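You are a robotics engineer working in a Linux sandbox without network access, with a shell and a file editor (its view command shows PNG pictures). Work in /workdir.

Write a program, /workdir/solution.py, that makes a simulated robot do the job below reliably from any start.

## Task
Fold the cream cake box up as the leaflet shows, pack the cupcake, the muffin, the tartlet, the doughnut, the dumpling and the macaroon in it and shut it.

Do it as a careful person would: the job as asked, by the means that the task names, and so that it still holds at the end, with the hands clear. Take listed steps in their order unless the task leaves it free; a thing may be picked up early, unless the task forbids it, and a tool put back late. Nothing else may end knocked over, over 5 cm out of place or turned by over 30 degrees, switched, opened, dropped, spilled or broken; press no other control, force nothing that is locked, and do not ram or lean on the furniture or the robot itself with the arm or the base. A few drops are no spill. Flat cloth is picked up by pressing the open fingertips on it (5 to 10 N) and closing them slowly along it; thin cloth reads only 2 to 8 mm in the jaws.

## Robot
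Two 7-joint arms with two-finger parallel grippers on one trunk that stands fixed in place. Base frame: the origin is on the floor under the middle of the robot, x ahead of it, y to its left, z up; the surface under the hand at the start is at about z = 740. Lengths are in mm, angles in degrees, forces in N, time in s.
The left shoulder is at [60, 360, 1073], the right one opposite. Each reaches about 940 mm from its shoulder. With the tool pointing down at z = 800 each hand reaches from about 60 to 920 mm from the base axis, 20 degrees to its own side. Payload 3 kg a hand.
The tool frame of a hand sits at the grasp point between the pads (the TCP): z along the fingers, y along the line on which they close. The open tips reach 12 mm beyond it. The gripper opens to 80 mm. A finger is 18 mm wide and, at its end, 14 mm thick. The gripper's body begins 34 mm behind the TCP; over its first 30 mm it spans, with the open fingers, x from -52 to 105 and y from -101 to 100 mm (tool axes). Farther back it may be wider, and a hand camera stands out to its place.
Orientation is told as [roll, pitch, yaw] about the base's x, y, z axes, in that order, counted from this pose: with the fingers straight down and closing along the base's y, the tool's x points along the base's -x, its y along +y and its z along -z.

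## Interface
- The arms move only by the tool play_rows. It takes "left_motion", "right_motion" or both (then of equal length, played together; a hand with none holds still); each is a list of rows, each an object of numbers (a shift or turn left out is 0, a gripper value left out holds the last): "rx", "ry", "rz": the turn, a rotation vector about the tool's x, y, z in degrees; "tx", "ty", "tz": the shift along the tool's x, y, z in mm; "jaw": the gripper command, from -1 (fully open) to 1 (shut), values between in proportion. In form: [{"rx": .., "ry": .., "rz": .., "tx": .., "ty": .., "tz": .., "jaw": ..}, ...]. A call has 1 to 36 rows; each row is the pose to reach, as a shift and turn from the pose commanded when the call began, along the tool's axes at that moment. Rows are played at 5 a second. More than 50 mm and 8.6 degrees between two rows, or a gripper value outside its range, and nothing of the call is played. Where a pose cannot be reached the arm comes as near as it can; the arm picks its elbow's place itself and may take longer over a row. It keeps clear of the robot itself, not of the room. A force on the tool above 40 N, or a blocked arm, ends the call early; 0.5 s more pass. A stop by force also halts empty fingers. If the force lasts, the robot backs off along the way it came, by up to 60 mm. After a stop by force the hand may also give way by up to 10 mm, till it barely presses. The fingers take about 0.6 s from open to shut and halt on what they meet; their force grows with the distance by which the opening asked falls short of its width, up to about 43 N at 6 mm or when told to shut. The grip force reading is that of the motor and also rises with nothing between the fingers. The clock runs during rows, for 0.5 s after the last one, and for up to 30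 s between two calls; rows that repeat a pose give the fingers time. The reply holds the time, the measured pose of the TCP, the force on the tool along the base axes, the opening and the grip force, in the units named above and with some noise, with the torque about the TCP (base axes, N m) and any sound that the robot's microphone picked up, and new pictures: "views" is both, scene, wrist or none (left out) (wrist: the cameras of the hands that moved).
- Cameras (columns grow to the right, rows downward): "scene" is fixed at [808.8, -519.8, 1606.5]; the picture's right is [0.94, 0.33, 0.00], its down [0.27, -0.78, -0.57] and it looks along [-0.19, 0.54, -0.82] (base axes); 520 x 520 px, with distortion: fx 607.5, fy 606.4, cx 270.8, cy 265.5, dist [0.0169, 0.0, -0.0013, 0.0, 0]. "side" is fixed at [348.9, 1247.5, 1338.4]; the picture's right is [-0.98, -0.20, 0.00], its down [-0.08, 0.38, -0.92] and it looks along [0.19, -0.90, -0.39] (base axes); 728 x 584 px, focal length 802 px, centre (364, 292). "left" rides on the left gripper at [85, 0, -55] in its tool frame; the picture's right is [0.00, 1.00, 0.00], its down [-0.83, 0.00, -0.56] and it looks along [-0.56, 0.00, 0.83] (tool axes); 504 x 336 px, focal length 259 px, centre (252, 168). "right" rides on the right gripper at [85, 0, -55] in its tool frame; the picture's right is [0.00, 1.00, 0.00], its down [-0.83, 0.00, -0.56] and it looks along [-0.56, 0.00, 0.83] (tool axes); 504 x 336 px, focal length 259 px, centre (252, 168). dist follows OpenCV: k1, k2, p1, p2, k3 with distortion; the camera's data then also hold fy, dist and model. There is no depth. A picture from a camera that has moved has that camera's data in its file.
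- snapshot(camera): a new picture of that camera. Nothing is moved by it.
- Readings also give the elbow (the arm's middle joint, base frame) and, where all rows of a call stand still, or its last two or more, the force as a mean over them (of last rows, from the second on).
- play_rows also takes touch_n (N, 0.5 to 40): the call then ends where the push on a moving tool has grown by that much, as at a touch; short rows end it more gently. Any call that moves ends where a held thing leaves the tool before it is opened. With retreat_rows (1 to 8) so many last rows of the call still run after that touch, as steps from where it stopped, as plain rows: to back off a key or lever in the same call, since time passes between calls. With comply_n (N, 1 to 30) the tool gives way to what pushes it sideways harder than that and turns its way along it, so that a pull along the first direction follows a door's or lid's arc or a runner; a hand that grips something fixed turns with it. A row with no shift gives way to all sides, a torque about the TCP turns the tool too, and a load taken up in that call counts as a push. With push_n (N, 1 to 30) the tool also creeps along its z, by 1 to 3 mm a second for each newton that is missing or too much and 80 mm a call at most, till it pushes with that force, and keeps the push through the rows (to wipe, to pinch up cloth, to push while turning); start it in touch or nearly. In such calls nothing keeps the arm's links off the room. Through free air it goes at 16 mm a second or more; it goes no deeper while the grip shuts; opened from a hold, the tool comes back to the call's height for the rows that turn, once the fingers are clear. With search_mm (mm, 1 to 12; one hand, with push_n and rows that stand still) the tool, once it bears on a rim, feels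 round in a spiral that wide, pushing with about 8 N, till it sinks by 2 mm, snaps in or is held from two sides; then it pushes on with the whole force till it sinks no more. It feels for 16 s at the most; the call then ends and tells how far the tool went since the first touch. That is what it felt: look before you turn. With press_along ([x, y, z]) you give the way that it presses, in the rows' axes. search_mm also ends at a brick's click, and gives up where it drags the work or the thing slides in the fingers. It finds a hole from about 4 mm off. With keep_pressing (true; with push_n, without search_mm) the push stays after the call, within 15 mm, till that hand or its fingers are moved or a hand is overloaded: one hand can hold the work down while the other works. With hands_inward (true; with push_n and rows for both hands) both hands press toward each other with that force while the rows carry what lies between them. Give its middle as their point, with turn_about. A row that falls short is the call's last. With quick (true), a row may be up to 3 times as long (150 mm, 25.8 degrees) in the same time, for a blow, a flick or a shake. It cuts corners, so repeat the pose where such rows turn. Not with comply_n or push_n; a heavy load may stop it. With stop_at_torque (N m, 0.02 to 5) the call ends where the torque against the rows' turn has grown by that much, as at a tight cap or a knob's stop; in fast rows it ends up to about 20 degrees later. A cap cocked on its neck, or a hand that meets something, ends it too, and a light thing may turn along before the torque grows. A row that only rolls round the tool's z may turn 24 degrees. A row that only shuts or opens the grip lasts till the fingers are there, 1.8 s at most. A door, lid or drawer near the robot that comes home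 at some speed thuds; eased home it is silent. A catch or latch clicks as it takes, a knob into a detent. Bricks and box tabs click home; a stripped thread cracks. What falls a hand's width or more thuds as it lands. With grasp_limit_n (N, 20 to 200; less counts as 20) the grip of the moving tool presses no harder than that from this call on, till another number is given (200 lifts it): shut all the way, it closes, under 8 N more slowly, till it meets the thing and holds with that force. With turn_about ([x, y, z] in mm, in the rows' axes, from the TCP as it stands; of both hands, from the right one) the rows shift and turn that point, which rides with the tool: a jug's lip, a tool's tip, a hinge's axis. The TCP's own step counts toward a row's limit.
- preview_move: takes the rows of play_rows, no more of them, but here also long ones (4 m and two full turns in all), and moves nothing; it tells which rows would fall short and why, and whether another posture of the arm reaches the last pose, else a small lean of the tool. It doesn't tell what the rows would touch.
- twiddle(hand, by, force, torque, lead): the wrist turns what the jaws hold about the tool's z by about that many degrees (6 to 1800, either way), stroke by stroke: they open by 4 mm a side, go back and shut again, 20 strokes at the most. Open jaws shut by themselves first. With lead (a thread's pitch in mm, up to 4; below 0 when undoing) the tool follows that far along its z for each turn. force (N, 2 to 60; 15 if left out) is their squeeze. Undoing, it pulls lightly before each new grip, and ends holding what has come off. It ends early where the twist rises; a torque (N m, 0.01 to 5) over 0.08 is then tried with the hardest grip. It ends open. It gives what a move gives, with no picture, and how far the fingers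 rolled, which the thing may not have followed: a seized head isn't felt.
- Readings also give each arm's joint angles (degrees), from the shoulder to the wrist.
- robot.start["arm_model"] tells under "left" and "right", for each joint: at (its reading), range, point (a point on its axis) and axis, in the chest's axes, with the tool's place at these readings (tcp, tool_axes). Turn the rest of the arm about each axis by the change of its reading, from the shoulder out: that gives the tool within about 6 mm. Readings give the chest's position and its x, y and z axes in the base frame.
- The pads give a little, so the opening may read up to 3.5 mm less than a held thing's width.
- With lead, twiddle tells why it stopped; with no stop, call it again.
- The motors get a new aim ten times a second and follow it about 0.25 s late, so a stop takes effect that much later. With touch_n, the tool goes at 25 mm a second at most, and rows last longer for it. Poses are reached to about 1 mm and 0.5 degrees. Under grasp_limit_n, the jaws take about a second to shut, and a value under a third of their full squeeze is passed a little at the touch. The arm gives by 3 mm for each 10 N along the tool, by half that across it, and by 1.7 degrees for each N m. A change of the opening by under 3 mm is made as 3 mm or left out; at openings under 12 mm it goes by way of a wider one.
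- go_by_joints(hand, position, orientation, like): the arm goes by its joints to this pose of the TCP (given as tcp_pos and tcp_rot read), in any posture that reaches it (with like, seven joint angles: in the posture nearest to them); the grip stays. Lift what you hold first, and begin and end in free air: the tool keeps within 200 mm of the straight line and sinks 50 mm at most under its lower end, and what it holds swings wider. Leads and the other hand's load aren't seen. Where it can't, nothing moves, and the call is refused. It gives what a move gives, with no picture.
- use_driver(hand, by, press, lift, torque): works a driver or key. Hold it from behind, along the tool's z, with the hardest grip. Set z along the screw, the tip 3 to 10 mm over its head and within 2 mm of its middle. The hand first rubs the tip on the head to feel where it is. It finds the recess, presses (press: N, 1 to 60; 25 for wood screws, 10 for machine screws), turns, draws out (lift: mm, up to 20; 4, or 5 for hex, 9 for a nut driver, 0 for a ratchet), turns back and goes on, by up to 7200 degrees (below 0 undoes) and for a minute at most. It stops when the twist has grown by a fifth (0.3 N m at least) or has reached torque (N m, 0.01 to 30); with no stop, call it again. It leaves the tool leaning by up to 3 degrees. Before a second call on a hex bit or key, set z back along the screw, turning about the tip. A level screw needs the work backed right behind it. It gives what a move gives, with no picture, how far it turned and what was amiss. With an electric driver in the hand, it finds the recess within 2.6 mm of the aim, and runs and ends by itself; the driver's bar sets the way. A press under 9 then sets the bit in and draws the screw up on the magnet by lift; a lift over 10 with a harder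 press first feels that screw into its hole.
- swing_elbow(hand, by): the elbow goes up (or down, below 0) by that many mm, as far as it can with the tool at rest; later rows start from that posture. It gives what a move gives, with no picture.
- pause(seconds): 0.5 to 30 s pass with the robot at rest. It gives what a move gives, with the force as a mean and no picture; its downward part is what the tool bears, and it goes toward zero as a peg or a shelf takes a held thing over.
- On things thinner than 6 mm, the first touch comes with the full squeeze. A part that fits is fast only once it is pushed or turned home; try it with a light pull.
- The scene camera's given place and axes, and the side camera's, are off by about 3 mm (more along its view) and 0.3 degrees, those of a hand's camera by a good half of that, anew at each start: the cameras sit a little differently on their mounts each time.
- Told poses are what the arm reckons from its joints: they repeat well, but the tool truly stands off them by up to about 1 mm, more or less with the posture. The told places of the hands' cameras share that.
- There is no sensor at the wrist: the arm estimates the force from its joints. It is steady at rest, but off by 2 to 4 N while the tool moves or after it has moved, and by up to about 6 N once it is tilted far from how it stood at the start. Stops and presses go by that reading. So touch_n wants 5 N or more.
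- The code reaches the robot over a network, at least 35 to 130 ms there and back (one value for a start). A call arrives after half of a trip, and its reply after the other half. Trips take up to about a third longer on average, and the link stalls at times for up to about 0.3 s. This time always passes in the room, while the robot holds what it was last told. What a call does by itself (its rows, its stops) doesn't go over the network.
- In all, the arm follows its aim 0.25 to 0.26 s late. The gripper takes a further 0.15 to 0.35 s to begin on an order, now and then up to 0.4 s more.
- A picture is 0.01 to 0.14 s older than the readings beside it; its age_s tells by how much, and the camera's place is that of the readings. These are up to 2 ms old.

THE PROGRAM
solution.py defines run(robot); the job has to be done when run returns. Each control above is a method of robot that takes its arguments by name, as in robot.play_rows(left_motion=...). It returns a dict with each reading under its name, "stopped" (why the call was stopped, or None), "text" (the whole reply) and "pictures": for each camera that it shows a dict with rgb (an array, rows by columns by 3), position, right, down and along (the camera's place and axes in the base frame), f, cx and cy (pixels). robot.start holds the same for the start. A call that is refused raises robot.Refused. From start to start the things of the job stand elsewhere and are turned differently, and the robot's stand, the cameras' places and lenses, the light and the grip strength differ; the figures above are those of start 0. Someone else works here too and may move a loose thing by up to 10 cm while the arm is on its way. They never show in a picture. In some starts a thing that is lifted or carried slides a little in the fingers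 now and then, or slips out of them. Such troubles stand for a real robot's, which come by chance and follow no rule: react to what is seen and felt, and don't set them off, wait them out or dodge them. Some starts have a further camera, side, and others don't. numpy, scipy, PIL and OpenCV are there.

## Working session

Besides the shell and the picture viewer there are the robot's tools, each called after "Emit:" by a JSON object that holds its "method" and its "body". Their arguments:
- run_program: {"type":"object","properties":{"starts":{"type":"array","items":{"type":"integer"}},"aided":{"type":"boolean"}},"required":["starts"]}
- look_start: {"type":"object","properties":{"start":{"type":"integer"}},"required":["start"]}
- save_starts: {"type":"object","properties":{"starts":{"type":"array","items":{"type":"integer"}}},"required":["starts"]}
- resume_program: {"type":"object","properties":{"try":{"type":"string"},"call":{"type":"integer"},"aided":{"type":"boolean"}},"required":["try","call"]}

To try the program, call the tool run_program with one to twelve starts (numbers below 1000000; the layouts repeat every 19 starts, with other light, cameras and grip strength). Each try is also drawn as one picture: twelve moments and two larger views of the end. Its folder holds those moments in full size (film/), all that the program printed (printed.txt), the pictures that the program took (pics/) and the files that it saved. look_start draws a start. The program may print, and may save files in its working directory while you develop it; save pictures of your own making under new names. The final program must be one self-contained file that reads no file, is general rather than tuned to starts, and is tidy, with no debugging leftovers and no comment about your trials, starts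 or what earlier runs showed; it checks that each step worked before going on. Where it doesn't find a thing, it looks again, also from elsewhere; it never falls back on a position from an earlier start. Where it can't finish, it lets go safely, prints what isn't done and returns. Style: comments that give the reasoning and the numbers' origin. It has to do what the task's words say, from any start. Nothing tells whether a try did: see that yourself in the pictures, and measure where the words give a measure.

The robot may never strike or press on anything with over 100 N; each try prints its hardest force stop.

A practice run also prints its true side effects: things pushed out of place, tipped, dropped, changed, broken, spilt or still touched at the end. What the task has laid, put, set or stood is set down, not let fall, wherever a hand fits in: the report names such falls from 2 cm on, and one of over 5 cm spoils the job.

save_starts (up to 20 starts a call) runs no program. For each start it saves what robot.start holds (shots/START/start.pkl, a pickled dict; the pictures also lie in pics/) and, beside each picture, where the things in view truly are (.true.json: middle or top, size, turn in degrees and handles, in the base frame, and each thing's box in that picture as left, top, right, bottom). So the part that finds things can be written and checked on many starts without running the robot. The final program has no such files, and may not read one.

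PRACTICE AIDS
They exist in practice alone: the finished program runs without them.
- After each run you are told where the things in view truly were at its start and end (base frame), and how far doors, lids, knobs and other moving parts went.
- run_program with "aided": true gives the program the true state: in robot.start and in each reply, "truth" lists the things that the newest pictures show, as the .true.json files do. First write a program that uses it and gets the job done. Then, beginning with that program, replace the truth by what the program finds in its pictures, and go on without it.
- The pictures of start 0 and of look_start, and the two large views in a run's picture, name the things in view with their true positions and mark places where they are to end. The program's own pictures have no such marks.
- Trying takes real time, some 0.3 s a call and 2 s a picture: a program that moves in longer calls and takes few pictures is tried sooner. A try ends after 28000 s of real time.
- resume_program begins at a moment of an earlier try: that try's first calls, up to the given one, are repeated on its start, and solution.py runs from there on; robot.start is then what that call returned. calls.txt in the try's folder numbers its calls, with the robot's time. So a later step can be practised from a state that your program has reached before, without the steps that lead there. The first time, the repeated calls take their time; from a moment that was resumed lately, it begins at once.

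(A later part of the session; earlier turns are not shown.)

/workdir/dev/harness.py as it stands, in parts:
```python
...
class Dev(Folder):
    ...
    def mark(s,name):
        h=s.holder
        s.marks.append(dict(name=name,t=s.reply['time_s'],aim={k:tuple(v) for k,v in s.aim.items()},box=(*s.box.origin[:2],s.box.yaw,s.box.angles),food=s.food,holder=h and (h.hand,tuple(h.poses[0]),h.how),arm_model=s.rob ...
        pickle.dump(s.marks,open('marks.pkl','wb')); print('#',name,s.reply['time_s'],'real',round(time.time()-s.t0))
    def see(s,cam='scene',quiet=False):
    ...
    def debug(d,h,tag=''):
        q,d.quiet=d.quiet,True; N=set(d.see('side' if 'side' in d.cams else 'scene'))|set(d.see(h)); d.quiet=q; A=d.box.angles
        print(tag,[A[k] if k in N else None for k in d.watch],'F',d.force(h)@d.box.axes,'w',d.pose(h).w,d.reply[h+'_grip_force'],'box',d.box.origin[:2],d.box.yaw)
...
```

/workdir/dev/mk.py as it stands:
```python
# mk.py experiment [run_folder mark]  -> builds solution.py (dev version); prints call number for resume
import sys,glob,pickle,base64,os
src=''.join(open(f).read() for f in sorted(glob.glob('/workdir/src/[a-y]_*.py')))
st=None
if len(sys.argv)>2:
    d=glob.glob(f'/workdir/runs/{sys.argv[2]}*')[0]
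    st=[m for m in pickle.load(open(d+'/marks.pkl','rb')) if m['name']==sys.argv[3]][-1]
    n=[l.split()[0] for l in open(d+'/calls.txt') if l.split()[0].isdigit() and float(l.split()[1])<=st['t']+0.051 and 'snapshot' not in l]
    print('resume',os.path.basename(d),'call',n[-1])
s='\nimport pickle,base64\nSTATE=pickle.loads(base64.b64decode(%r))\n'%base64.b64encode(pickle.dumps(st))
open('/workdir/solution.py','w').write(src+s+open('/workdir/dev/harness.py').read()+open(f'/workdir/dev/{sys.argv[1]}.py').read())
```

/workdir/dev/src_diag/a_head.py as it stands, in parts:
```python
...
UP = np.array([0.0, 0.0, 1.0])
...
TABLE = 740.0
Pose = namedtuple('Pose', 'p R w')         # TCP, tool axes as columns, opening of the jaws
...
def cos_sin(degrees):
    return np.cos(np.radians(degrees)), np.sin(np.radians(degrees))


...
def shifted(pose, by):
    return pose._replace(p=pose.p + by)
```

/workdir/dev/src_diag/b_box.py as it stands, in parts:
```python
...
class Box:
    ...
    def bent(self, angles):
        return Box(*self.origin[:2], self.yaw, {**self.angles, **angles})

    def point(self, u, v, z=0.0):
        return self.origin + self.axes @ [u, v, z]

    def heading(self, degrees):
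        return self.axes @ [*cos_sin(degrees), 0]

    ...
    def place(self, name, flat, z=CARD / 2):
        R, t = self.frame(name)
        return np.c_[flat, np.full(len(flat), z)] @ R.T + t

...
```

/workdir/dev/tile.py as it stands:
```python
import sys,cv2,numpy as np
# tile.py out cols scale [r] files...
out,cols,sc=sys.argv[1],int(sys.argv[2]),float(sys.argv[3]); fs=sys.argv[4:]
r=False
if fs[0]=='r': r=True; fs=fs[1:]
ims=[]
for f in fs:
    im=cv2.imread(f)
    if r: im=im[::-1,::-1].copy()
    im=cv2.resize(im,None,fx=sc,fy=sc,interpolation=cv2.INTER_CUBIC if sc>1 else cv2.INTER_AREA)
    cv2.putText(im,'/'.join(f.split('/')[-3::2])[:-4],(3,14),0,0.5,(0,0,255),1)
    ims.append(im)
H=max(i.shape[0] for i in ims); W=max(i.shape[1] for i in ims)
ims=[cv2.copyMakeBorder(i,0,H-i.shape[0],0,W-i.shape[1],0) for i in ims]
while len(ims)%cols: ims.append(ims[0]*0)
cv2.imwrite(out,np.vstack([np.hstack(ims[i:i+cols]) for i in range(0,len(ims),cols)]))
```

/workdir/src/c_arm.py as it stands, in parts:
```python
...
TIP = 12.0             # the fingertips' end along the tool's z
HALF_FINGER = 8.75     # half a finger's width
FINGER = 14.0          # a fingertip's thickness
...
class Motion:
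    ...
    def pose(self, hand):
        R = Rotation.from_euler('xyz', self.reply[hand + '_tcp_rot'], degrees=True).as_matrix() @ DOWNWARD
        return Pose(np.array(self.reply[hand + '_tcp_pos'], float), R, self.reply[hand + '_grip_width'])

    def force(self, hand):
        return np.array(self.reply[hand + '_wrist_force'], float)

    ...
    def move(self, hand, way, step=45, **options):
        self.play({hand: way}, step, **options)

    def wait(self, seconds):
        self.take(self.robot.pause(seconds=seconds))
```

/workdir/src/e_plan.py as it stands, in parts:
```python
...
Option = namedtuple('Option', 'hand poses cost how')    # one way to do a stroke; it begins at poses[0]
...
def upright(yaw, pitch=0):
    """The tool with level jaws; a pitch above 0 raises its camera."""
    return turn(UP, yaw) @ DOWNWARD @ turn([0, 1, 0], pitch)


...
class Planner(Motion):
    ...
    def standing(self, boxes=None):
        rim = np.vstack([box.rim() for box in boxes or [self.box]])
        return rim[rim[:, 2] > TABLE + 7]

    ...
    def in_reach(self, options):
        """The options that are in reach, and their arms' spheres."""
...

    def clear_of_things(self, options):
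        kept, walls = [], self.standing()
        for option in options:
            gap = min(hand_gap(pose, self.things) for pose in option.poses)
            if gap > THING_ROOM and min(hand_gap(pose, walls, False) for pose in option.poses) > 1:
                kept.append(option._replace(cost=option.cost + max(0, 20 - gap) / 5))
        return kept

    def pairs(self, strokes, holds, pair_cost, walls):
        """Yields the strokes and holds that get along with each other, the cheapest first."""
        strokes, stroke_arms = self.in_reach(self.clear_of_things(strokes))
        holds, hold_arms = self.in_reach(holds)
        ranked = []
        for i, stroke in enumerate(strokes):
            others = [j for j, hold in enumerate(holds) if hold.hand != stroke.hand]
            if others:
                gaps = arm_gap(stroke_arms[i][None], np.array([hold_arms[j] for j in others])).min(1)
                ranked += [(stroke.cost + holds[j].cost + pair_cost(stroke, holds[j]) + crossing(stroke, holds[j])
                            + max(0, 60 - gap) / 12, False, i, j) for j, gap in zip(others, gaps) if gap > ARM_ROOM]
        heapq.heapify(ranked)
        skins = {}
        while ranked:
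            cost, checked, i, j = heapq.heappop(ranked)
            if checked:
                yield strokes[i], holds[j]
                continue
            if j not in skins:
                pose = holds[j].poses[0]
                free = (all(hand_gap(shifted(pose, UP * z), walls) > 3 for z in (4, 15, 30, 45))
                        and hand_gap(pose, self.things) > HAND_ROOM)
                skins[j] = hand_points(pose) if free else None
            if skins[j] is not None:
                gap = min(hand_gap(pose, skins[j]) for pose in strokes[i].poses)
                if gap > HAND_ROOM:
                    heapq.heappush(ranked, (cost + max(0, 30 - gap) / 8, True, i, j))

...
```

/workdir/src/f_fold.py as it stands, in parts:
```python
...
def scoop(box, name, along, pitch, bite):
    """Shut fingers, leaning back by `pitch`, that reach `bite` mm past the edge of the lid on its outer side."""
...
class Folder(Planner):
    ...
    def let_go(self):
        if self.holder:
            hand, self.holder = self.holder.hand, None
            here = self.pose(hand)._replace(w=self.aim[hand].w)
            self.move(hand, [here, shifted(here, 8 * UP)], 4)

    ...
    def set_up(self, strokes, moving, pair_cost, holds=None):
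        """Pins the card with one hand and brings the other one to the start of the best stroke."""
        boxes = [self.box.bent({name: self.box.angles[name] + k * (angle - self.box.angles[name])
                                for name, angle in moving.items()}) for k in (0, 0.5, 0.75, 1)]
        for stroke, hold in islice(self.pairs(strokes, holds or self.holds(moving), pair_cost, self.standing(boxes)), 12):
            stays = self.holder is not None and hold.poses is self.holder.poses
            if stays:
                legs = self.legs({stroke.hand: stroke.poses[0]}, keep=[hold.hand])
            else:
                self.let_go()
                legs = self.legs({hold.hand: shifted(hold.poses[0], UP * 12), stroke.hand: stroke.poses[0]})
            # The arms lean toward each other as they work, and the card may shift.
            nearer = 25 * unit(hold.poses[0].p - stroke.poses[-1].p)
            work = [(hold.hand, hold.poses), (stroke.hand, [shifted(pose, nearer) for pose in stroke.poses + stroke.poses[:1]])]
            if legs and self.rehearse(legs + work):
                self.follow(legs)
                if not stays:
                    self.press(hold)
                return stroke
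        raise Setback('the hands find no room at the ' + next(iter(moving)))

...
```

Emit:
{"method": "resume_program", "body": {"try": "069_start0", "call": 400, "aided": true}}

```text
start 0: the program ran to its end; ended at 692 s after 89 calls; force stops 0; side effects: order box flap is still touched; picture: runs/075_start0/film.png
truly, at the start (base frame, mm): cream cake box middle [572.0, 117.0, 741.0], turned 1.0 degrees; cupcake middle [590.0, -228.0, 754.0], turned -3.0 degrees; cream cake box inside top [572.0, 119.0, 743.0], turned 1.0 degrees; muffin middle [720.0, -254.0, 755.0], turned -153.0 degrees; tartlet middle [611.0, -96.0, 752.0], turned 5.0 degrees; doughnut middle [448.0, -168.0, 754.0], turned 89.0 degrees; dumpling middle [528.0, -154.0, 755.0], turned -11.0 degrees; macaroon middle [733.0, -76.0, 755.0], turned 81.0 degrees; cream cake box left side middle [452.0, 115.0, 741.0], turned to 0.0 degrees (shut 90.0, open 0.0); cream cake box back wall middle [570.0, 215.0, 741.0], turned to -0.0 degrees (shut 90.0, open 0.0); cream cake box left back ear middle [450.0, 212.0, 741.0], turned to 0.0 degrees (shut 90.0, open 0.0); cream cake box front wall middle [574.0, 19.0, 741.0], turned to -0.0 degrees (shut 90.0, open 0.0); cream cake box left front ear middle [454.0, 14.0, 741.0], turned to -0.0 degrees (shut 90.0, open 0.0); cream cake box lid middle [569.0, 308.0, 741.0], turned to 0.0 degrees (shut 90.0, open 0.0); cream cake box left lid wing middle [458.0, 309.0, 741.0], turned to 0.0 degrees (shut 90.0, open 0.0); cream cake box wall top middle [575.0, -6.0, 741.0], turned to -0.0 degrees (shut 90.0, open 0.0)
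truly, at the end (base frame, mm): cream cake box middle [577.0, 53.0, 741.0], turned -1.0 degrees; cupcake middle [590.0, -228.0, 754.0], turned -3.0 degrees; muffin middle [720.0, -254.0, 755.0], turned -153.0 degrees; tartlet middle [611.0, -96.0, 752.0], turned 5.0 degrees; doughnut middle [448.0, -168.0, 754.0], turned 89.0 degrees; dumpling middle [528.0, -154.0, 755.0], turned -11.0 degrees; macaroon middle [733.0, -76.0, 755.0], turned 81.0 degrees; cream cake box lid flap middle [576.0, -21.0, 823.0], turned to 23.3 degrees (shut 90.0, open 0.0); cream cake box wall top middle [576.0, -21.0, 785.0], turned to 82.0 degrees (shut 90.0, open 0.0); cream cake box front wall middle [576.0, -24.0, 763.0], turned to 89.4 degrees (shut 90.0, open 0.0); cream cake box inner wall middle [576.0, -17.0, 764.0], turned to 96.9 degrees (shut 90.0, open 0.0); cream cake box lid middle [578.0, 64.0, 805.0], turned to 78.3 degrees (shut 90.0, open 0.0); cream cake box back wall middle [579.0, 131.0, 763.0], turned to 85.3 degrees (shut 90.0, open 0.0); cream cake box right back ear middle [654.0, 125.0, 763.0], turned to 89.1 degrees (shut 90.0, open 0.0); cream cake box left back ear middle [504.0, 128.0, 763.0], turned to 89.1 degrees (shut 90.0, open 0.0); cream cake box left lid wing middle [483.0, 59.0, 790.0], turned to 88.2 degrees (shut 90.0, open 0.0)
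truly, parts that move: cream cake box left side turns from 90 (shut) to 0 (open) degrees: 0 at the start, 0 to 88.7 on the way, 88.7 at the end; cream cake box back wall turns from 90 (shut) to 0 (open) degrees: -0 at the start, -0 to 90.6 on the way, 85.3 at the end; cream cake box left back ear turns from 90 (shut) to 0 (open) degrees: 0 at the start, 0 to 90 on the way, 89.1 at the end; cream cake box front wall turns from 90 (shut) to 0 (open) degrees: -0 at the start, -0 to 90.6 on the way, 89.4 at the end; cream cake box left front ear turns from 90 (shut) to 0 (open) degrees: -0 at the start, -0 to -0 on the way, -0 at the end; cream cake box lid turns from 90 (shut) to 0 (open) degrees: 0 at the start, 0 to 91.5 on the way, 78.3 at the end; cream cake box left lid wing turns from 90 (shut) to 0 (open) degrees: 0 at the start, 0 to 155.3 on the way, 88.2 at the end; cream cake box wall top turns from 90 (shut) to 0 (open) degrees: -0 at the start, -0 to 82 on the way, 82 at the end
   SEE right {} [[577.0, 122.0, 741.0], 0.0, 0] 10
  PAIR ('left', 90, 45) [0] hold ('right', 90, -40) (-20, -73) 0.1 s
 [None, 3.0, 45.0, None, None] F [-2.2  1.6  0.9] w 0.0 29.7 box [577. 122.] 0.0
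 [None, 3.0, 45.0, 88.3, 93.3] F [0.6 2.2 1.4] w 0.0 29.6 box [577. 121.] 0.0
(12, 10, 8) [None, 9.4, 45.0, 88.3, 93.3] F [-0.7  3.   1.6] w 0.0 29.3 box [577. 121.] 0.0
(35, 14, 17) [None, 18.2, 44.9, 88.3, 93.3] F [-1.5  1.8  0.6] w 0.0 29.4 box [577. 121.] 0.0
(88, 14, 20) [None, 18.0, 44.9, 88.3, 93.3] F [0.1 3.2 0.9] w 0.0 30.1 box [577. 121.] 0.0
(90, 48, 20) [None, 45.9, 44.9, 88.3, 93.3] F [-0.4  4.   0.3] w 0.0 29.3 box [577. 121.] 0.0
# upright 615.6 real 36
 [90.5, 65.2, 36.6, 88.3, 93.3] F [ 0.1 -1.  -1.1] w 0.0 31.3 box [577. 102.] -2.0
# ajar 617.3 real 40
 [90.6, 65.4, 45.3, 88.3, 93.3] F [-0.1 -0.4  2.9] w 0.0 30.7 box [578. 101.] -2.0
 [90.5, 64.1, 50.1, 88.3, 93.3] F [-0.5 -0.5  2.3] w 0.0 31.2 box [577. 100.] -2.0
# backed 622.4 real 50
(71, 60) [90.5, 70.5, 56.2, None, 93.3] F [ 1.1 -1.7  3.5] w 0.0 31.2 box [576. 101.] 0.0
(71, 75) [89.7, 71.3, 67.7, None, 93.3] F [ 0.4 -5.   3.1] w 0.0 31.5 box [575. 102.] 0.0
(71, 90) [89.8, 77.7, 57.1, 88.3, 93.3] F [-0.7 -4.1  3.7] w 0.0 31.0 box [576. 102.] 0.0
(71, 109) [86.1, 84.0, 55.0, 88.3, 93.1] F [-1.8 -8.7  4.7] w 0.0 31.1 box [576. 102.] 0.0
 [86.1, 84.4, 54.3, 88.3, 93.0] F [ -1.9 -12.1   5. ] w 0.0 31.2 box [577. 102.] 0.0
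66.39999999999998 [86.5, 87.6, 45.3, 88.3, 92.7] F [-0.3 -9.3  5.8] w 0.0 31.5 box [577. 101.] 0.0
58.60000000000002 [87.0, 89.8, 24.7, 88.3, 92.6] F [ 0.3 -5.6  8.7] w 0.0 31.2 box [577. 100.] 0.0
53.5 [87.0, 90.9, 11.2, 88.3, 92.6] F [ 0.  -5.6 14.7] w 0.0 30.7 box [577. 100.] 0.0
50.299999999999955 [86.9, 91.4, 3.5, 88.3, 92.6] F [ 0.1 -4.7 19.9] w 0.0 31.7 box [577. 100.] 0.0
 [87.0, 91.5, -0.1, 88.3, 92.6] F [ 2.  -0.7 18.3] w 0.0 31.5 box [577.  97.] 0.0
# tucked 634.6 real 84
 [85.2, 77.7, 17.6, 88.3, 92.6] F [-1.4 -2.9  0.5] w 0.0 31.1 box [577.  96.] 0.0
 [86.8, 91.3, 7.4, 88.2, 92.5] F [-2.  -5.3 10.6] w 0.0 31.0 box [577.  97.] 0.0
 [85.3, 78.5, 22.6, 88.2, 92.5] F [0.8 0.5 2.9] w 0.0 31.0 box [577.  53.] -1.0
 [85.3, 78.3, 23.3, 88.2, None] F [0.7 0.4 2.7] w 0.0 31.6 box [577.  53.] -1.0
# shut 644.9 real 106
 [85.3, 78.3, 23.3, 88.2, None] F [0.8 0.6 2.6] w 0.0 31.4 box [577.  53.] -1.0
 [85.3, 78.3, 23.3, 88.2, None] F [0.8 0.6 2.7] w 0.0 31.0 box [577.  53.] -1.0
 [85.3, 78.3, 23.3, 88.2, None] F [0.8 0.6 2.7] w 0.0 31.5 box [577.  53.] -1.0
```

```bash
cd /workdir && grep -n "snapshot" runs/075_start0/calls.txt | tail -62 | head -40 | cut -c1-80; ls runs/075_start0/pics | grep png | tr '\n' ' '
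```

```text
393:393 584.3 s snapshot
394:394 584.4 s snapshot
396:396 586.4 s snapshot
397:397 586.4 s snapshot
401:401 591.7 s snapshot
407:407 603.1 s snapshot
408:408 603.1 s snapshot
409:409 603.2 s snapshot
412:412 607.5 s snapshot
413:413 607.6 s snapshot
415:415 609.0 s snapshot
416:416 609.1 s snapshot
418:418 610.9 s snapshot
419:419 611.0 s snapshot
421:421 613.8 s snapshot
422:422 613.8 s snapshot
424:424 615.6 s snapshot
425:425 615.7 s snapshot
427:427 617.3 s snapshot
428:428 617.4 s snapshot
430:430 619.6 s snapshot
431:431 619.6 s snapshot
433:433 622.4 s snapshot
434:434 622.5 s snapshot
436:436 624.1 s snapshot
437:437 624.2 s snapshot
439:439 625.2 s snapshot
440:440 625.4 s snapshot
442:442 626.4 s snapshot
443:443 626.5 s snapshot
445:445 627.7 s snapshot
446:446 627.7 s snapshot
448:448 628.5 s snapshot
449:449 628.6 s snapshot
451:451 629.8 s snapshot
452:452 629.9 s snapshot
454:454 631.1 s snapshot
455:455 631.1 s snapshot
457:457 632.3 s snapshot
458:458 632.4 s snapshot
459_right.png 466_scene.png 467_side.png 468_left.png 471_side.png 472_left.png 474_side.png 475_left.png 477_side.png 478_left.png 480_side.png 481_left.png 483_side.png 484_left.png 486_side.png 487_right.png 489_side.png 490_right.png 492_side.png 493_right.png 495_side.png 496_right.png 498_side.png 499_right.png 501_side.png 502_right.png 504_side.png 505_right.png 507_side.png 508_right.png 510_side.png 511_right.png 513_side.png 514_right.png 516_side.png 517_right.png 519_side.png 520_right.png 522_side.png 523_right.png 526_side.png 527_right.png 529_side.png 530_right.png 532_side.png 533_right.png 535_left.png 536_side.png 537_right.png 539_left.png 540_side.png 541_right.png 544_left.png 545_side.png 546_right.png 548_left.png 549_side.png 550_right.png 
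```

```bash
cd /workdir && P=runs/075_start0/pics; python3 dev/tile.py dev/a.png 3 1 $P/487_right.png $P/493_right.png $P/496_right.png $P/499_right.png $P/502_right.png $P/505_right.png
```

```text
(no output)
```

View /workdir/dev/a.png

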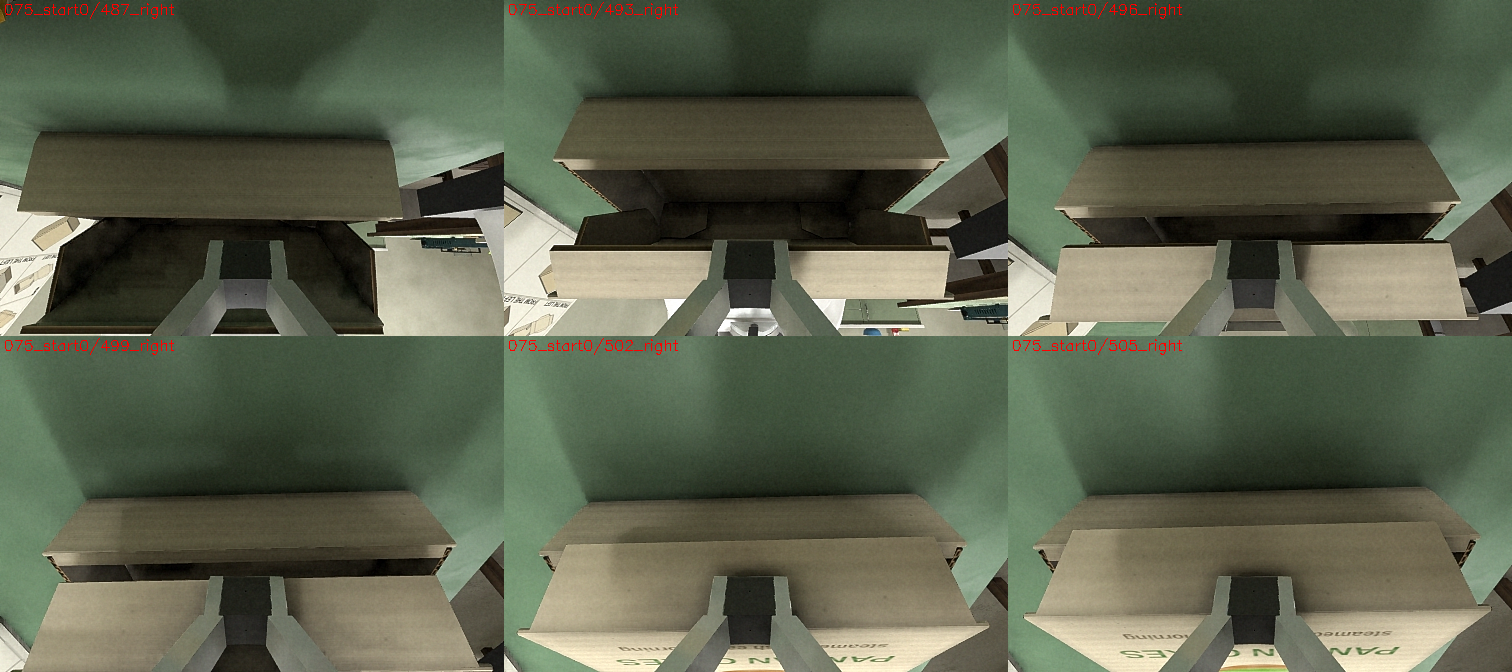

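```bash
cd /workdir && cat > dev/x20.py <<'E'
def astride(box,flip):
    slope=180-box.angles['back wall']-box.angles['lid']; roll=min(36,slope+14)
    c,s=cos_sin(roll); ev=box.heading(90)
    across,down=s*UP-c*ev,-s*ev-c*UP
    R=np.column_stack([np.cross(flip*across,down),flip*across,down])
    spot=box.place('lid',[(0,119.7+62)],-FINGER/2*abs(cos_sin(slope-roll)[1]))[0]
    return Pose(spot-TIP*down-(32+FINGER/2)*across,R,64)
def run(robot):
    d=Dev(robot); d.cams=('side',); d.see('right'); d.quiet=True; ev=d.box.heading(90)
    S=lambda b,l,bite,along=0: scoop(d.box.bent({'back wall':b,'lid':l}),'lid',along,45,bite)
    d.move('left',[S(85,35,20),S(70,30,20),S(50,25,20),S(40,20,20)],30); d.debug('left'); d.box=d.box.bent({'back wall':52})
    Q=lambda b,l,flip: astride(d.box.bent({'back wall':b,'lid':l}),flip)
    strokes=[Option('left',[shifted(Q(52,26,f),70*ev),Q(70,40,f),Q(90,74,f)],0,(f,)) for f in(1,-1)]
    h,poses,_,(f,)=d.set_up(strokes,{'back wall':88,'lid':25},lambda a,b:0,[d.holder])
    d.move(h,[shifted(Q(52,26,f),45*ev),Q(65,35,f),Q(80,40,f),Q(90,42,f)],12); d.debug(h); d.debug('right'); d.mark('half')
    d.let_go(); d.move('right',[shifted(d.aim['right'],-50*ev)],20); d.debug('right')
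    b0=d.box
    d.move(h,[Q(90,l,f) for l in(50,58,66,70,75)],6); d.debug('right'); d.mark('ajar')
    R=upright(d.box.yaw+90,-10)
    horn=lambda v: Pose(d.box.point(0,v,50)-R@[-HALF_FINGER,0,TIP],R,0)
    d.move('right',[horn(-110)],20); d.move('right',[horn(-80)],4); d.debug('right'); d.move('right',[horn(-66)],3); d.debug('right')
    def gap():
        a,b=d.pose('left'),d.pose('right')
        return ((a.p+a.R@[0,-f*a.w/2,TIP])-(b.p+b.R@[-HALF_FINGER,0,TIP]))@ev
    for _ in range(3):
        g=gap(); print('gap',g,d.force('left')@d.box.axes)
        if g<144.5: break
        d.move('right',[shifted(d.aim['right'],(g-143.3)*ev)],3); d.debug('right')
    d.box=b0; W=[Q(90,l,f) for l in(80,85,88,93,95)]
    for w in W[:3]: d.move(h,[w],3); d.debug('right'); print(d.force('left')@d.box.axes)
    d.move('right',[shifted(d.aim['right'],-60*ev)._replace(R=upright(d.box.yaw+90,-25))],15); d.debug('right'); d.mark('tucked')
    d.move(h,W[3:],2); d.debug('right'); print(d.force('left')@d.box.axes); d.wait(5)
    d.move(h,[shifted(d.aim[h],UP*60+20*ev)],5); d.debug('right'); d.mark('shut')
    for _ in range(3): d.wait(15); d.debug('right')
E
python3 dev/mk.py x20 075 upright
```

```text
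resume 075_start0 call 423
```

Emit:
{"method": "resume_program", "body": {"try": "075_start0", "call": 423, "aided": true}}

```text
start 0: the program crashed; ended at 618 s after 4 calls; force stops 0; side effects: order box roll is still touched; order box lid is still touched; picture: runs/076_start0/film.png
truly, at the start (base frame, mm): cream cake box middle [572.0, 117.0, 741.0], turned 1.0 degrees; cupcake middle [590.0, -228.0, 754.0], turned -3.0 degrees; cream cake box inside top [572.0, 119.0, 743.0], turned 1.0 degrees; muffin middle [720.0, -254.0, 755.0], turned -153.0 degrees; tartlet middle [611.0, -96.0, 752.0], turned 5.0 degrees; doughnut middle [448.0, -168.0, 754.0], turned 89.0 degrees; dumpling middle [528.0, -154.0, 755.0], turned -11.0 degrees; macaroon middle [733.0, -76.0, 755.0], turned 81.0 degrees; cream cake box left side middle [452.0, 115.0, 741.0], turned to 0.0 degrees (shut 90.0, open 0.0); cream cake box back wall middle [570.0, 215.0, 741.0], turned to -0.0 degrees (shut 90.0, open 0.0); cream cake box left back ear middle [450.0, 212.0, 741.0], turned to 0.0 degrees (shut 90.0, open 0.0); cream cake box front wall middle [574.0, 19.0, 741.0], turned to -0.0 degrees (shut 90.0, open 0.0); cream cake box left front ear middle [454.0, 14.0, 741.0], turned to -0.0 degrees (shut 90.0, open 0.0); cream cake box lid middle [569.0, 308.0, 741.0], turned to 0.0 degrees (shut 90.0, open 0.0); cream cake box left lid wing middle [458.0, 309.0, 741.0], turned to 0.0 degrees (shut 90.0, open 0.0); cream cake box wall top middle [575.0, -6.0, 741.0], turned to -0.0 degrees (shut 90.0, open 0.0)
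truly, at the end (base frame, mm): cream cake box middle [577.0, 121.0, 742.0], turned 0.0 degrees; cupcake middle [590.0, -228.0, 754.0], turned -3.0 degrees; cream cake box inside top [577.0, 123.0, 744.0], turned 0.0 degrees; muffin middle [720.0, -254.0, 755.0], turned -153.0 degrees; tartlet middle [611.0, -96.0, 752.0], turned 5.0 degrees; doughnut middle [448.0, -168.0, 754.0], turned 89.0 degrees; dumpling middle [528.0, -154.0, 755.0], turned -11.0 degrees; macaroon middle [733.0, -76.0, 755.0], turned 81.0 degrees; cream cake box wall top middle [576.0, 47.0, 785.0], turned to 81.3 degrees (shut 90.0, open 0.0); cream cake box lid flap middle [578.0, 298.0, 911.0], turned to 44.9 degrees (shut 90.0, open 0.0); cream cake box inner wall middle [576.0, 51.0, 764.0], turned to 97.7 degrees (shut 90.0, open 0.0); cream cake box front wall middle [576.0, 44.0, 763.0], turned to 89.4 degrees (shut 90.0, open 0.0); cream cake box lid middle [578.0, 266.0, 833.0], turned to 18.7 degrees (shut 90.0, open 0.0); cream cake box left lid wing middle [483.0, 254.0, 843.0], turned to 88.3 degrees (shut 90.0, open 0.0); cream cake box right lid wing middle [671.0, 253.0, 843.0], turned to 93.3 degrees (shut 90.0, open 0.0); cream cake box left side middle [477.0, 122.0, 764.0], turned to 88.7 degrees (shut 90.0, open 0.0)
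truly, parts that move: cream cake box left side turns from 90 (shut) to 0 (open) degrees: 0 at the start, 0 to 88.7 on the way, 88.7 at the end; cream cake box back wall turns from 90 (shut) to 0 (open) degrees: -0 at the start, -0 to 3 on the way, 3 at the end; cream cake box left back ear turns from 90 (shut) to 0 (open) degrees: 0 at the start, 0 to 81.6 on the way, 81.6 at the end; cream cake box front wall turns from 90 (shut) to 0 (open) degrees: -0 at the start, -0 to 90.6 on the way, 89.4 at the end; cream cake box left front ear turns from 90 (shut) to 0 (open) degrees: -0 at the start, -0 to -0 on the way, -0 at the end; cream cake box lid turns from 90 (shut) to 0 (open) degrees: 0 at the start, 0 to 45.9 on the way, 18.7 at the end; cream cake box left lid wing turns from 90 (shut) to 0 (open) degrees: 0 at the start, 0 to 88.3 on the way, 88.3 at the end; cream cake box wall top turns from 90 (shut) to 0 (open) degrees: -0 at the start, -0 to 81.3 on the way, 81.3 at the end
   SEE right {} [[577.0, 121.0, 747.0], 0.0, 4] 10
 [None, 18.7, 44.9, 88.3, 93.3] F [0.8 0.9 2.8] w 0.0 29.8 box [577. 121.] 0.0
Traceback (most recent call last):
  File "solution.py", line 806, in run
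    h,poses,_,(f,)=d.set_up(strokes,{'back wall':88,'lid':25},lambda a,b:0,[d.holder])
                   ~~~~~~~~^^^^^^^^^^^^^^^^^^^^^^^^^^^^^^^^^^^^^^^^^^^^^^^^^^^^^^^^^^^
  File "solution.py", line 786, in set_up
    t=time.process_time(); c=super().set_up(*a)
                             ~~~~~~~~~~~~~~^^^^
  File "solution.py", line 631, in set_up
    raise Setback('the hands find no room at the ' + next(iter(moving)))
<run_path>.Setback: the hands find no room at the back wall
```

```bash
cd /workdir && python3 - <<'E'
s=open('src/e_plan.py').read()
s=s.replace('''    def clear_of_things(self, options):
        kept, walls = [], self.standing()
''','''    def clear_of_things(self, options, walls):
        kept = []
''')
s=s.replace('''    def pairs(self, strokes, holds, pair_cost, walls):
        """Yields the strokes and holds that get along with each other, the cheapest first."""
        strokes, stroke_arms = self.in_reach(self.clear_of_things(strokes))
''','''    def pairs(self, strokes, holds, pair_cost, boxes):
        """Yields strokes and holds, the cheapest first, that get along while the card takes the shapes in `boxes`."""
        walls, rim = self.standing(boxes), boxes[0].rim()
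        fixed = rim[(rim[:, 2] > TABLE + 7) & (np.linalg.norm(boxes[-1].rim() - rim, axis=1) < 1)]
        strokes, stroke_arms = self.in_reach(self.clear_of_things(strokes, fixed))
''')
open('src/e_plan.py','w').write(s)
s=open('src/f_fold.py').read()
s=s.replace("pair_cost, self.standing(boxes)), 12)","pair_cost, boxes), 12)")
open('src/f_fold.py','w').write(s)
E
python3 dev/mk.py x20 075 upright
```

```text
resume 075_start0 call 423
```

Emit:
{"method": "resume_program", "body": {"try": "075_start0", "call": 423, "aided": true}}

```text
start 0: the program ran to its end; ended at 707 s after 57 calls; force stops 0; side effects: order box lid is still touched; picture: runs/077_start0/film.png
truly, at the start (base frame, mm): cream cake box middle [572.0, 117.0, 741.0], turned 1.0 degrees; cupcake middle [590.0, -228.0, 754.0], turned -3.0 degrees; cream cake box inside top [572.0, 119.0, 743.0], turned 1.0 degrees; muffin middle [720.0, -254.0, 755.0], turned -153.0 degrees; tartlet middle [611.0, -96.0, 752.0], turned 5.0 degrees; doughnut middle [448.0, -168.0, 754.0], turned 89.0 degrees; dumpling middle [528.0, -154.0, 755.0], turned -11.0 degrees; macaroon middle [733.0, -76.0, 755.0], turned 81.0 degrees; cream cake box left side middle [452.0, 115.0, 741.0], turned to 0.0 degrees (shut 90.0, open 0.0); cream cake box back wall middle [570.0, 215.0, 741.0], turned to -0.0 degrees (shut 90.0, open 0.0); cream cake box left back ear middle [450.0, 212.0, 741.0], turned to 0.0 degrees (shut 90.0, open 0.0); cream cake box front wall middle [574.0, 19.0, 741.0], turned to -0.0 degrees (shut 90.0, open 0.0); cream cake box left front ear middle [454.0, 14.0, 741.0], turned to -0.0 degrees (shut 90.0, open 0.0); cream cake box lid middle [569.0, 308.0, 741.0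], turned to 0.0 degrees (shut 90.0, open 0.0); cream cake box left lid wing middle [458.0, 309.0, 741.0], turned to 0.0 degrees (shut 90.0, open 0.0); cream cake box wall top middle [575.0, -6.0, 741.0], turned to -0.0 degrees (shut 90.0, open 0.0)
truly, at the end (base frame, mm): cream cake box middle [575.0, -121.0, 741.0], turned 0.0 degrees; cupcake middle [584.0, -242.0, 754.0], turned -18.0 degrees; cream cake box inside top [575.0, -119.0, 743.0], turned 0.0 degrees; muffin middle [720.0, -254.0, 755.0], turned -153.0 degrees; tartlet middle [623.0, -221.0, 752.0], turned 15.0 degrees; doughnut middle [448.0, -168.0, 754.0], turned 89.0 degrees; dumpling middle [526.0, -221.0, 755.0], turned -15.0 degrees; macaroon middle [733.0, -76.0, 755.0], turned 81.0 degrees; cream cake box wall top middle [575.0, -194.0, 785.0], turned to 81.4 degrees (shut 90.0, open 0.0); cream cake box inner wall middle [575.0, -190.0, 764.0], turned to 97.6 degrees (shut 90.0, open 0.0); cream cake box front wall middle [575.0, -197.0, 763.0], turned to 89.4 degrees (shut 90.0, open 0.0); cream cake box back wall middle [576.0, -33.0, 760.0], turned to 59.1 degrees (shut 90.0, open 0.0); cream cake box lid middle [576.0, -12.0, 849.0], turned to 22.9 degrees (shut 90.0, open 0.0); cream cake box left side middle [476.0, -120.0, 763.0], turned to 88.7 degrees (shut 90.0, open 0.0); cream cake box right side middle [675.0, -121.0, 763.0], turned to 88.7 degrees (shut 90.0, open 0.0); cream cake box right back ear middle [651.0, -48.0, 763.0], turned to 90.6 degrees (shut 90.0, open 0.0)
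truly, parts that move: cream cake box left side turns from 90 (shut) to 0 (open) degrees: 0 at the start, 0 to 88.7 on the way, 88.7 at the end; cream cake box back wall turns from 90 (shut) to 0 (open) degrees: -0 at the start, -0 to 90.6 on the way, 59.1 at the end; cream cake box left back ear turns from 90 (shut) to 0 (open) degrees: 0 at the start, 0 to 90.1 on the way, 87.4 at the end; cream cake box front wall turns from 90 (shut) to 0 (open) degrees: -0 at the start, -0 to 90.6 on the way, 89.4 at the end; cream cake box left front ear turns from 90 (shut) to 0 (open) degrees: -0 at the start, -0 to -0 on the way, -0 at the end; cream cake box lid turns from 90 (shut) to 0 (open) degrees: 0 at the start, 0 to 45.9 on the way, 22.9 at the end; cream cake box left lid wing turns from 90 (shut) to 0 (open) degrees: 0 at the start, 0 to 88.3 on the way, 87.8 at the end; cream cake box wall top turns from 90 (shut) to 0 (open) degrees: -0 at the start, -0 to 81.4 on the way, 81.4 at the end
   SEE right {} [[577.0, 121.0, 747.0], 0.0, 4] 10
 [None, 18.7, 44.9, 88.3, 93.3] F [1.  1.  3.1] w 0.0 29.8 box [577. 121.] 0.0
  PAIR ('left', 0, 0) [-1] hold ('right', 90, -40) (-20, -73) 0.1 s
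 [90.6, 41.3, 44.9, None, None] F [-1.   3.6  0.4] w 63.4 0.0 box [577. 121.] 0.0
 [90.6, 41.2, 44.9, None, None] F [-0.3 -2.6 25. ] w 0.0 30.4 box [577. 121.] 0.0
# half 626.3 real 18
 [58.0, 22.2, None, None, None] F [0.7 0.6 2.2] w 0.0 31.9 box [576.  16.] 0.0
 [86.2, 28.4, None, 87.7, None] F [ 0.  -7.3 -0.4] w 0.0 30.9 box [576. -34.] -1.0
# ajar 634.9 real 32
 [89.5, 30.2, None, None, 93.3] F [-0.9 -2.9 -0.5] w 0.0 31.3 box [576. -39.] -1.0
 [89.4, 30.1, None, None, None] F [-0.7 -3.3  1.1] w 0.0 31.0 box [576. -39.] -1.0
gap 199.7994351566275 [-0.8  3.5  3.8]
 [74.4, 25.3, None, None, None] F [ 0.4 -0.5  0.4] w 0.0 31.5 box [576. -67.] -1.0
gap 143.14467582084896 [-0.5  1.7  1.5]
 [67.7, 25.5, None, None, None] F [0.2 0.1 1.2] w 0.0 30.9 box [575. -92.] -1.0
[-0.8  1.5  1.6]
 [68.0, 25.6, None, 87.8, 93.3] F [0.4 0.5 1.3] w 0.0 31.7 box [575. -99.] -1.0
[0.8 1.6 1.1]
 [66.6, 25.4, None, 87.8, 93.2] F [0.  0.6 1.8] w 0.0 31.4 box [ 575. -106.] 0.0
[-1.4  2.5  0.9]
 [65.6, 24.7, None, None, None] F [ 0.2 -0.5  1.6] w 0.0 31.3 box [ 575. -109.] 0.0
# tucked 649.6 real 59
 [64.9, 24.2, None, None, None] F [ 0.3 -0.2  1.9] w 0.0 31.5 box [ 576. -119.] -1.0
[-0.1  1.   0.9]
 [59.0, 22.9, None, None, None] F [ 0.4 -0.7  2.5] w 0.0 31.6 box [ 575. -121.] 0.0
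# shut 659.5 real 72
 [59.1, 22.9, None, None, None] F [ 0.4 -0.8  2.6] w 0.0 30.8 box [ 575. -121.] 0.0
 [59.1, 22.9, None, None, None] F [ 0.3 -0.7  2.5] w 0.0 31.1 box [ 575. -121.] 0.0
 [59.1, 22.9, None, None, None] F [ 0.3 -0.8  2.6] w 0.0 31.6 box [ 575. -121.] 0.0
```

```bash
cd /workdir && python3 - <<'E'
s=open('dev/x20.py').read()
a=s.index("    d.move(h,[shifted(Q(52,26,f),45*ev)"); b=s.index("    R=upright(d.box.yaw+90,-10)")
s=s[:a]+'''    R=upright(d.box.yaw+90,-40); stop=Pose(d.box.point(0,-79,39)-R@[-HALF_FINGER,0,TIP],R,70)
    d.let_go(); d.move('right',[shifted(stop,-20*ev+25*UP),shifted(stop,-12*ev),shifted(stop,-12*ev),stop],10)
    d.move(h,[shifted(Q(52,26,f),45*ev),Q(65,35,f),Q(80,40,f),Q(90,42,f),Q(90,50,f),Q(90,57,f)],12); d.debug('right'); d.mark('half')
    d.move('right',[shifted(d.aim['right'],-40*ev)],20); d.debug('right')
    assert d.box.origin[1]>110
    b0=d.box
    d.move(h,[Q(90,l,f) for l in(66,70,75)],6); d.debug('right'); d.mark('ajar')
'''+s[b:]
open('dev/x20.py','w').write(s)
E
python3 dev/mk.py x20 075 upright
```

```text
resume 075_start0 call 423
```

Emit:
{"method": "resume_program", "body": {"try": "075_start0", "call": 423, "aided": true}}

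```text
start 0: the program ran to its end; ended at 702 s after 56 calls; force stops 0; side effects: none; picture: runs/078_start0/film.png
truly, at the start (base frame, mm): cream cake box middle [572.0, 117.0, 741.0], turned 1.0 degrees; cupcake middle [590.0, -228.0, 754.0], turned -3.0 degrees; cream cake box inside top [572.0, 119.0, 743.0], turned 1.0 degrees; muffin middle [720.0, -254.0, 755.0], turned -153.0 degrees; tartlet middle [611.0, -96.0, 752.0], turned 5.0 degrees; doughnut middle [448.0, -168.0, 754.0], turned 89.0 degrees; dumpling middle [528.0, -154.0, 755.0], turned -11.0 degrees; macaroon middle [733.0, -76.0, 755.0], turned 81.0 degrees; cream cake box left side middle [452.0, 115.0, 741.0], turned to 0.0 degrees (shut 90.0, open 0.0); cream cake box back wall middle [570.0, 215.0, 741.0], turned to -0.0 degrees (shut 90.0, open 0.0); cream cake box left back ear middle [450.0, 212.0, 741.0], turned to 0.0 degrees (shut 90.0, open 0.0); cream cake box front wall middle [574.0, 19.0, 741.0], turned to -0.0 degrees (shut 90.0, open 0.0); cream cake box left front ear middle [454.0, 14.0, 741.0], turned to -0.0 degrees (shut 90.0, open 0.0); cream cake box lid middle [569.0, 308.0, 741.0], turned to 0.0 degrees (shut 90.0, open 0.0); cream cake box left lid wing middle [458.0, 309.0, 741.0], turned to 0.0 degrees (shut 90.0, open 0.0); cream cake box wall top middle [575.0, -6.0, 741.0], turned to -0.0 degrees (shut 90.0, open 0.0)
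truly, at the end (base frame, mm): cream cake box middle [578.0, 113.0, 741.0], turned 0.0 degrees; cupcake middle [590.0, -228.0, 754.0], turned -3.0 degrees; cream cake box inside top [578.0, 115.0, 743.0], turned 0.0 degrees; muffin middle [720.0, -254.0, 755.0], turned -153.0 degrees; tartlet middle [613.0, -96.0, 752.0], turned 5.0 degrees; doughnut middle [448.0, -168.0, 754.0], turned 89.0 degrees; dumpling middle [528.0, -154.0, 755.0], turned -11.0 degrees; macaroon middle [733.0, -76.0, 755.0], turned 81.0 degrees; cream cake box wall top middle [578.0, 40.0, 785.0], turned to 81.6 degrees (shut 90.0, open 0.0); cream cake box front wall middle [578.0, 37.0, 763.0], turned to 89.4 degrees (shut 90.0, open 0.0); cream cake box inner wall middle [578.0, 44.0, 764.0], turned to 97.4 degrees (shut 90.0, open 0.0); cream cake box lid flap middle [578.0, 48.0, 761.0], turned to 85.8 degrees (shut 90.0, open 0.0); cream cake box back wall middle [577.0, 191.0, 763.0], turned to 88.6 degrees (shut 90.0, open 0.0); cream cake box lid middle [578.0, 120.0, 781.0], turned to 94.1 degrees (shut 90.0, open 0.0); cream cake box right back ear middle [652.0, 187.0, 763.0], turned to 90.5 degrees (shut 90.0, open 0.0); cream cake box left back ear middle [503.0, 187.0, 763.0], turned to 89.4 degrees (shut 90.0, open 0.0)
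truly, parts that move: cream cake box left side turns from 90 (shut) to 0 (open) degrees: 0 at the start, 0 to 88.7 on the way, 88.7 at the end; cream cake box back wall turns from 90 (shut) to 0 (open) degrees: -0 at the start, -0 to 90.6 on the way, 88.6 at the end; cream cake box left back ear turns from 90 (shut) to 0 (open) degrees: 0 at the start, 0 to 90.1 on the way, 89.4 at the end; cream cake box front wall turns from 90 (shut) to 0 (open) degrees: -0 at the start, -0 to 90.6 on the way, 89.4 at the end; cream cake box left front ear turns from 90 (shut) to 0 (open) degrees: -0 at the start, -0 to -0 on the way, -0 at the end; cream cake box lid turns from 90 (shut) to 0 (open) degrees: 0 at the start, 0 to 94.1 on the way, 94.1 at the end; cream cake box left lid wing turns from 90 (shut) to 0 (open) degrees: 0 at the start, 0 to 88.3 on the way, 88.3 at the end; cream cake box wall top turns from 90 (shut) to 0 (open) degrees: -0 at the start, -0 to 81.6 on the way, 81.6 at the end
   SEE right {} [[577.0, 121.0, 747.0], 0.0, 4] 10
 [None, 18.7, 44.9, 88.3, 93.3] F [0.8 0.9 2.8] w 0.0 29.8 box [577. 121.] 0.0
  PAIR ('left', 0, 0) [-1] hold ('right', 90, -40) (-20, -73) 0.1 s
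 [90.6, 55.1, 44.9, None, None] F [-1.2 -3.   2.7] w 69.8 0.0 box [578. 119.] 0.0
# half 631.6 real 28
 [90.6, 54.4, 44.9, None, None] F [0.3 0.5 0.2] w 69.8 0.1 box [577. 118.] 0.0
 [90.6, 72.8, 44.9, None, 93.3] F [0.  0.3 0.3] w 69.8 0.1 box [578. 114.] 0.0
# ajar 634.1 real 34
 [89.4, 71.3, 62.1, None, 93.3] F [-0.6 -7.   0.4] w 0.0 33.0 box [578. 113.] 0.0
 [90.0, 67.7, 86.5, None, 93.3] F [ 1.1 -8.1 -3. ] w 0.0 33.3 box [578. 113.] 0.0
gap 153.6562002512925 [-3.7  7.1 13.6]
 [90.6, 67.8, 107.5, None, 93.3] F [-1.5 -7.   1.2] w 0.0 33.4 box [578. 114.] 0.0
gap 142.45579543762375 [-2.9  6.4 11.7]
 [89.7, 75.9, 111.9, None, 93.3] F [-0.4 -6.4  1.2] w 0.0 32.8 box [578. 114.] 0.0
[-1.4  2.8  8.5]
 [89.1, 79.3, 109.8, None, None] F [-1.1 -8.9  1. ] w 0.0 33.1 box [578. 115.] 0.0
[-4.6  7.7 13.7]
 [88.8, 80.9, 108.9, None, 93.3] F [ -1.1 -10.5   1.5] w 0.0 33.1 box [578. 115.] 0.0
[-4.6  8.8 18.6]
 [88.6, 88.5, 90.6, None, 93.3] F [0.3 1.5 0.5] w 0.0 33.3 box [578. 113.] 0.0
# tucked 645.4 real 57
 [89.0, 93.7, 86.3, None, None] F [0.5 1.7 0.7] w 0.0 33.1 box [578. 113.] 0.0
[-0.8  1.3  7.1]
 [88.6, 94.1, 85.8, None, None] F [0.4 1.2 0.7] w 0.0 32.9 box [578. 113.] 0.0
# shut 655.3 real 71
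 [88.6, 94.1, 85.8, None, None] F [0.4 1.2 0.8] w 0.0 33.4 box [578. 113.] 0.0
 [88.6, 94.1, 85.8, None, None] F [0.4 1.2 0.7] w 0.0 32.8 box [578. 113.] 0.0
 [88.6, 94.1, 85.8, None, None] F [0.4 1.2 0.8] w 0.0 33.8 box [578. 113.] 0.0
```

```bash
cd /workdir && ls runs/037_start0/pics | grep png | awk 'NR%4==0' | tr '\n' ' '; echo; ls runs/046_start0/pics | grep png | tr '\n' ' '; cat dev/over.py; python3 dev/tile.py dev/a.png 5 0.6 $(for i in 1 2 3 6 7 9 13 15 16 17; do echo shots/$i/pics/000_scene.png; done);  python3 dev/tile.py dev/b.png 5 0.6 $(for i in 1 2 3 6 7 9 13 15 16 17; do echo shots/$i/pics/000_left.png; done; for i in 1 2 3 6 7 9 13 15 16 17; do echo shots/$i/pics/000_right.png; done)
```

```text
084_right.png 096_right.png 112_left.png 123_left.png 137_right.png 150_right.png 165_right.png 181_right.png 
253_right.png 255_right.png 257_right.png 259_right.png 262_right.png 264_right.png 266_right.png 268_right.png 270_right.png 272_right.png 274_right.png 276_right.png 278_right.png 280_right.png 281_scene.png import sys,json,glob,numpy as np,cv2
G={}; exec(''.join(open(f).read() for f in sorted(glob.glob('/workdir/src/[ab]_*.py'))),G)
Box,PANELS=G['Box'],G['PANELS']
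def proj(c,P):
    d=(P-np.array(c['position']))@np.array([c['right'],c['down'],c['along']]).T
    x,y=d[:,0]/d[:,2],d[:,1]/d[:,2]
    if 'dist' in c:
        k1,k2,p1,p2,k3=c['dist']; r=x*x+y*y; s=1+k1*r+k2*r*r+k3*r**3
        x,y=x*s+2*p1*x*y+p2*(r+2*x*x),y*s+p1*(r+2*y*y)+2*p2*x*y
    return np.c_[c['f']*x+c['cx'],c.get('fy',c['f'])*y+c['cy']],d[:,2]
def over(f,boxes,sc=2):
    im=cv2.resize(cv2.imread(f),None,fx=sc,fy=sc,interpolation=cv2.INTER_CUBIC); c=json.load(open(f[:-4]+'.json'))
    for b,col in zip(boxes,((0,0,255),(255,0,0),(0,200,0))):
        p,z=proj(c,b.rim(3))
        for q in p[(z>10)&(abs(p)<2000).all(1)]: cv2.circle(im,tuple(int(round(v)) for v in (q+.5)*sc-.5),1,col,-1)
    return im
```

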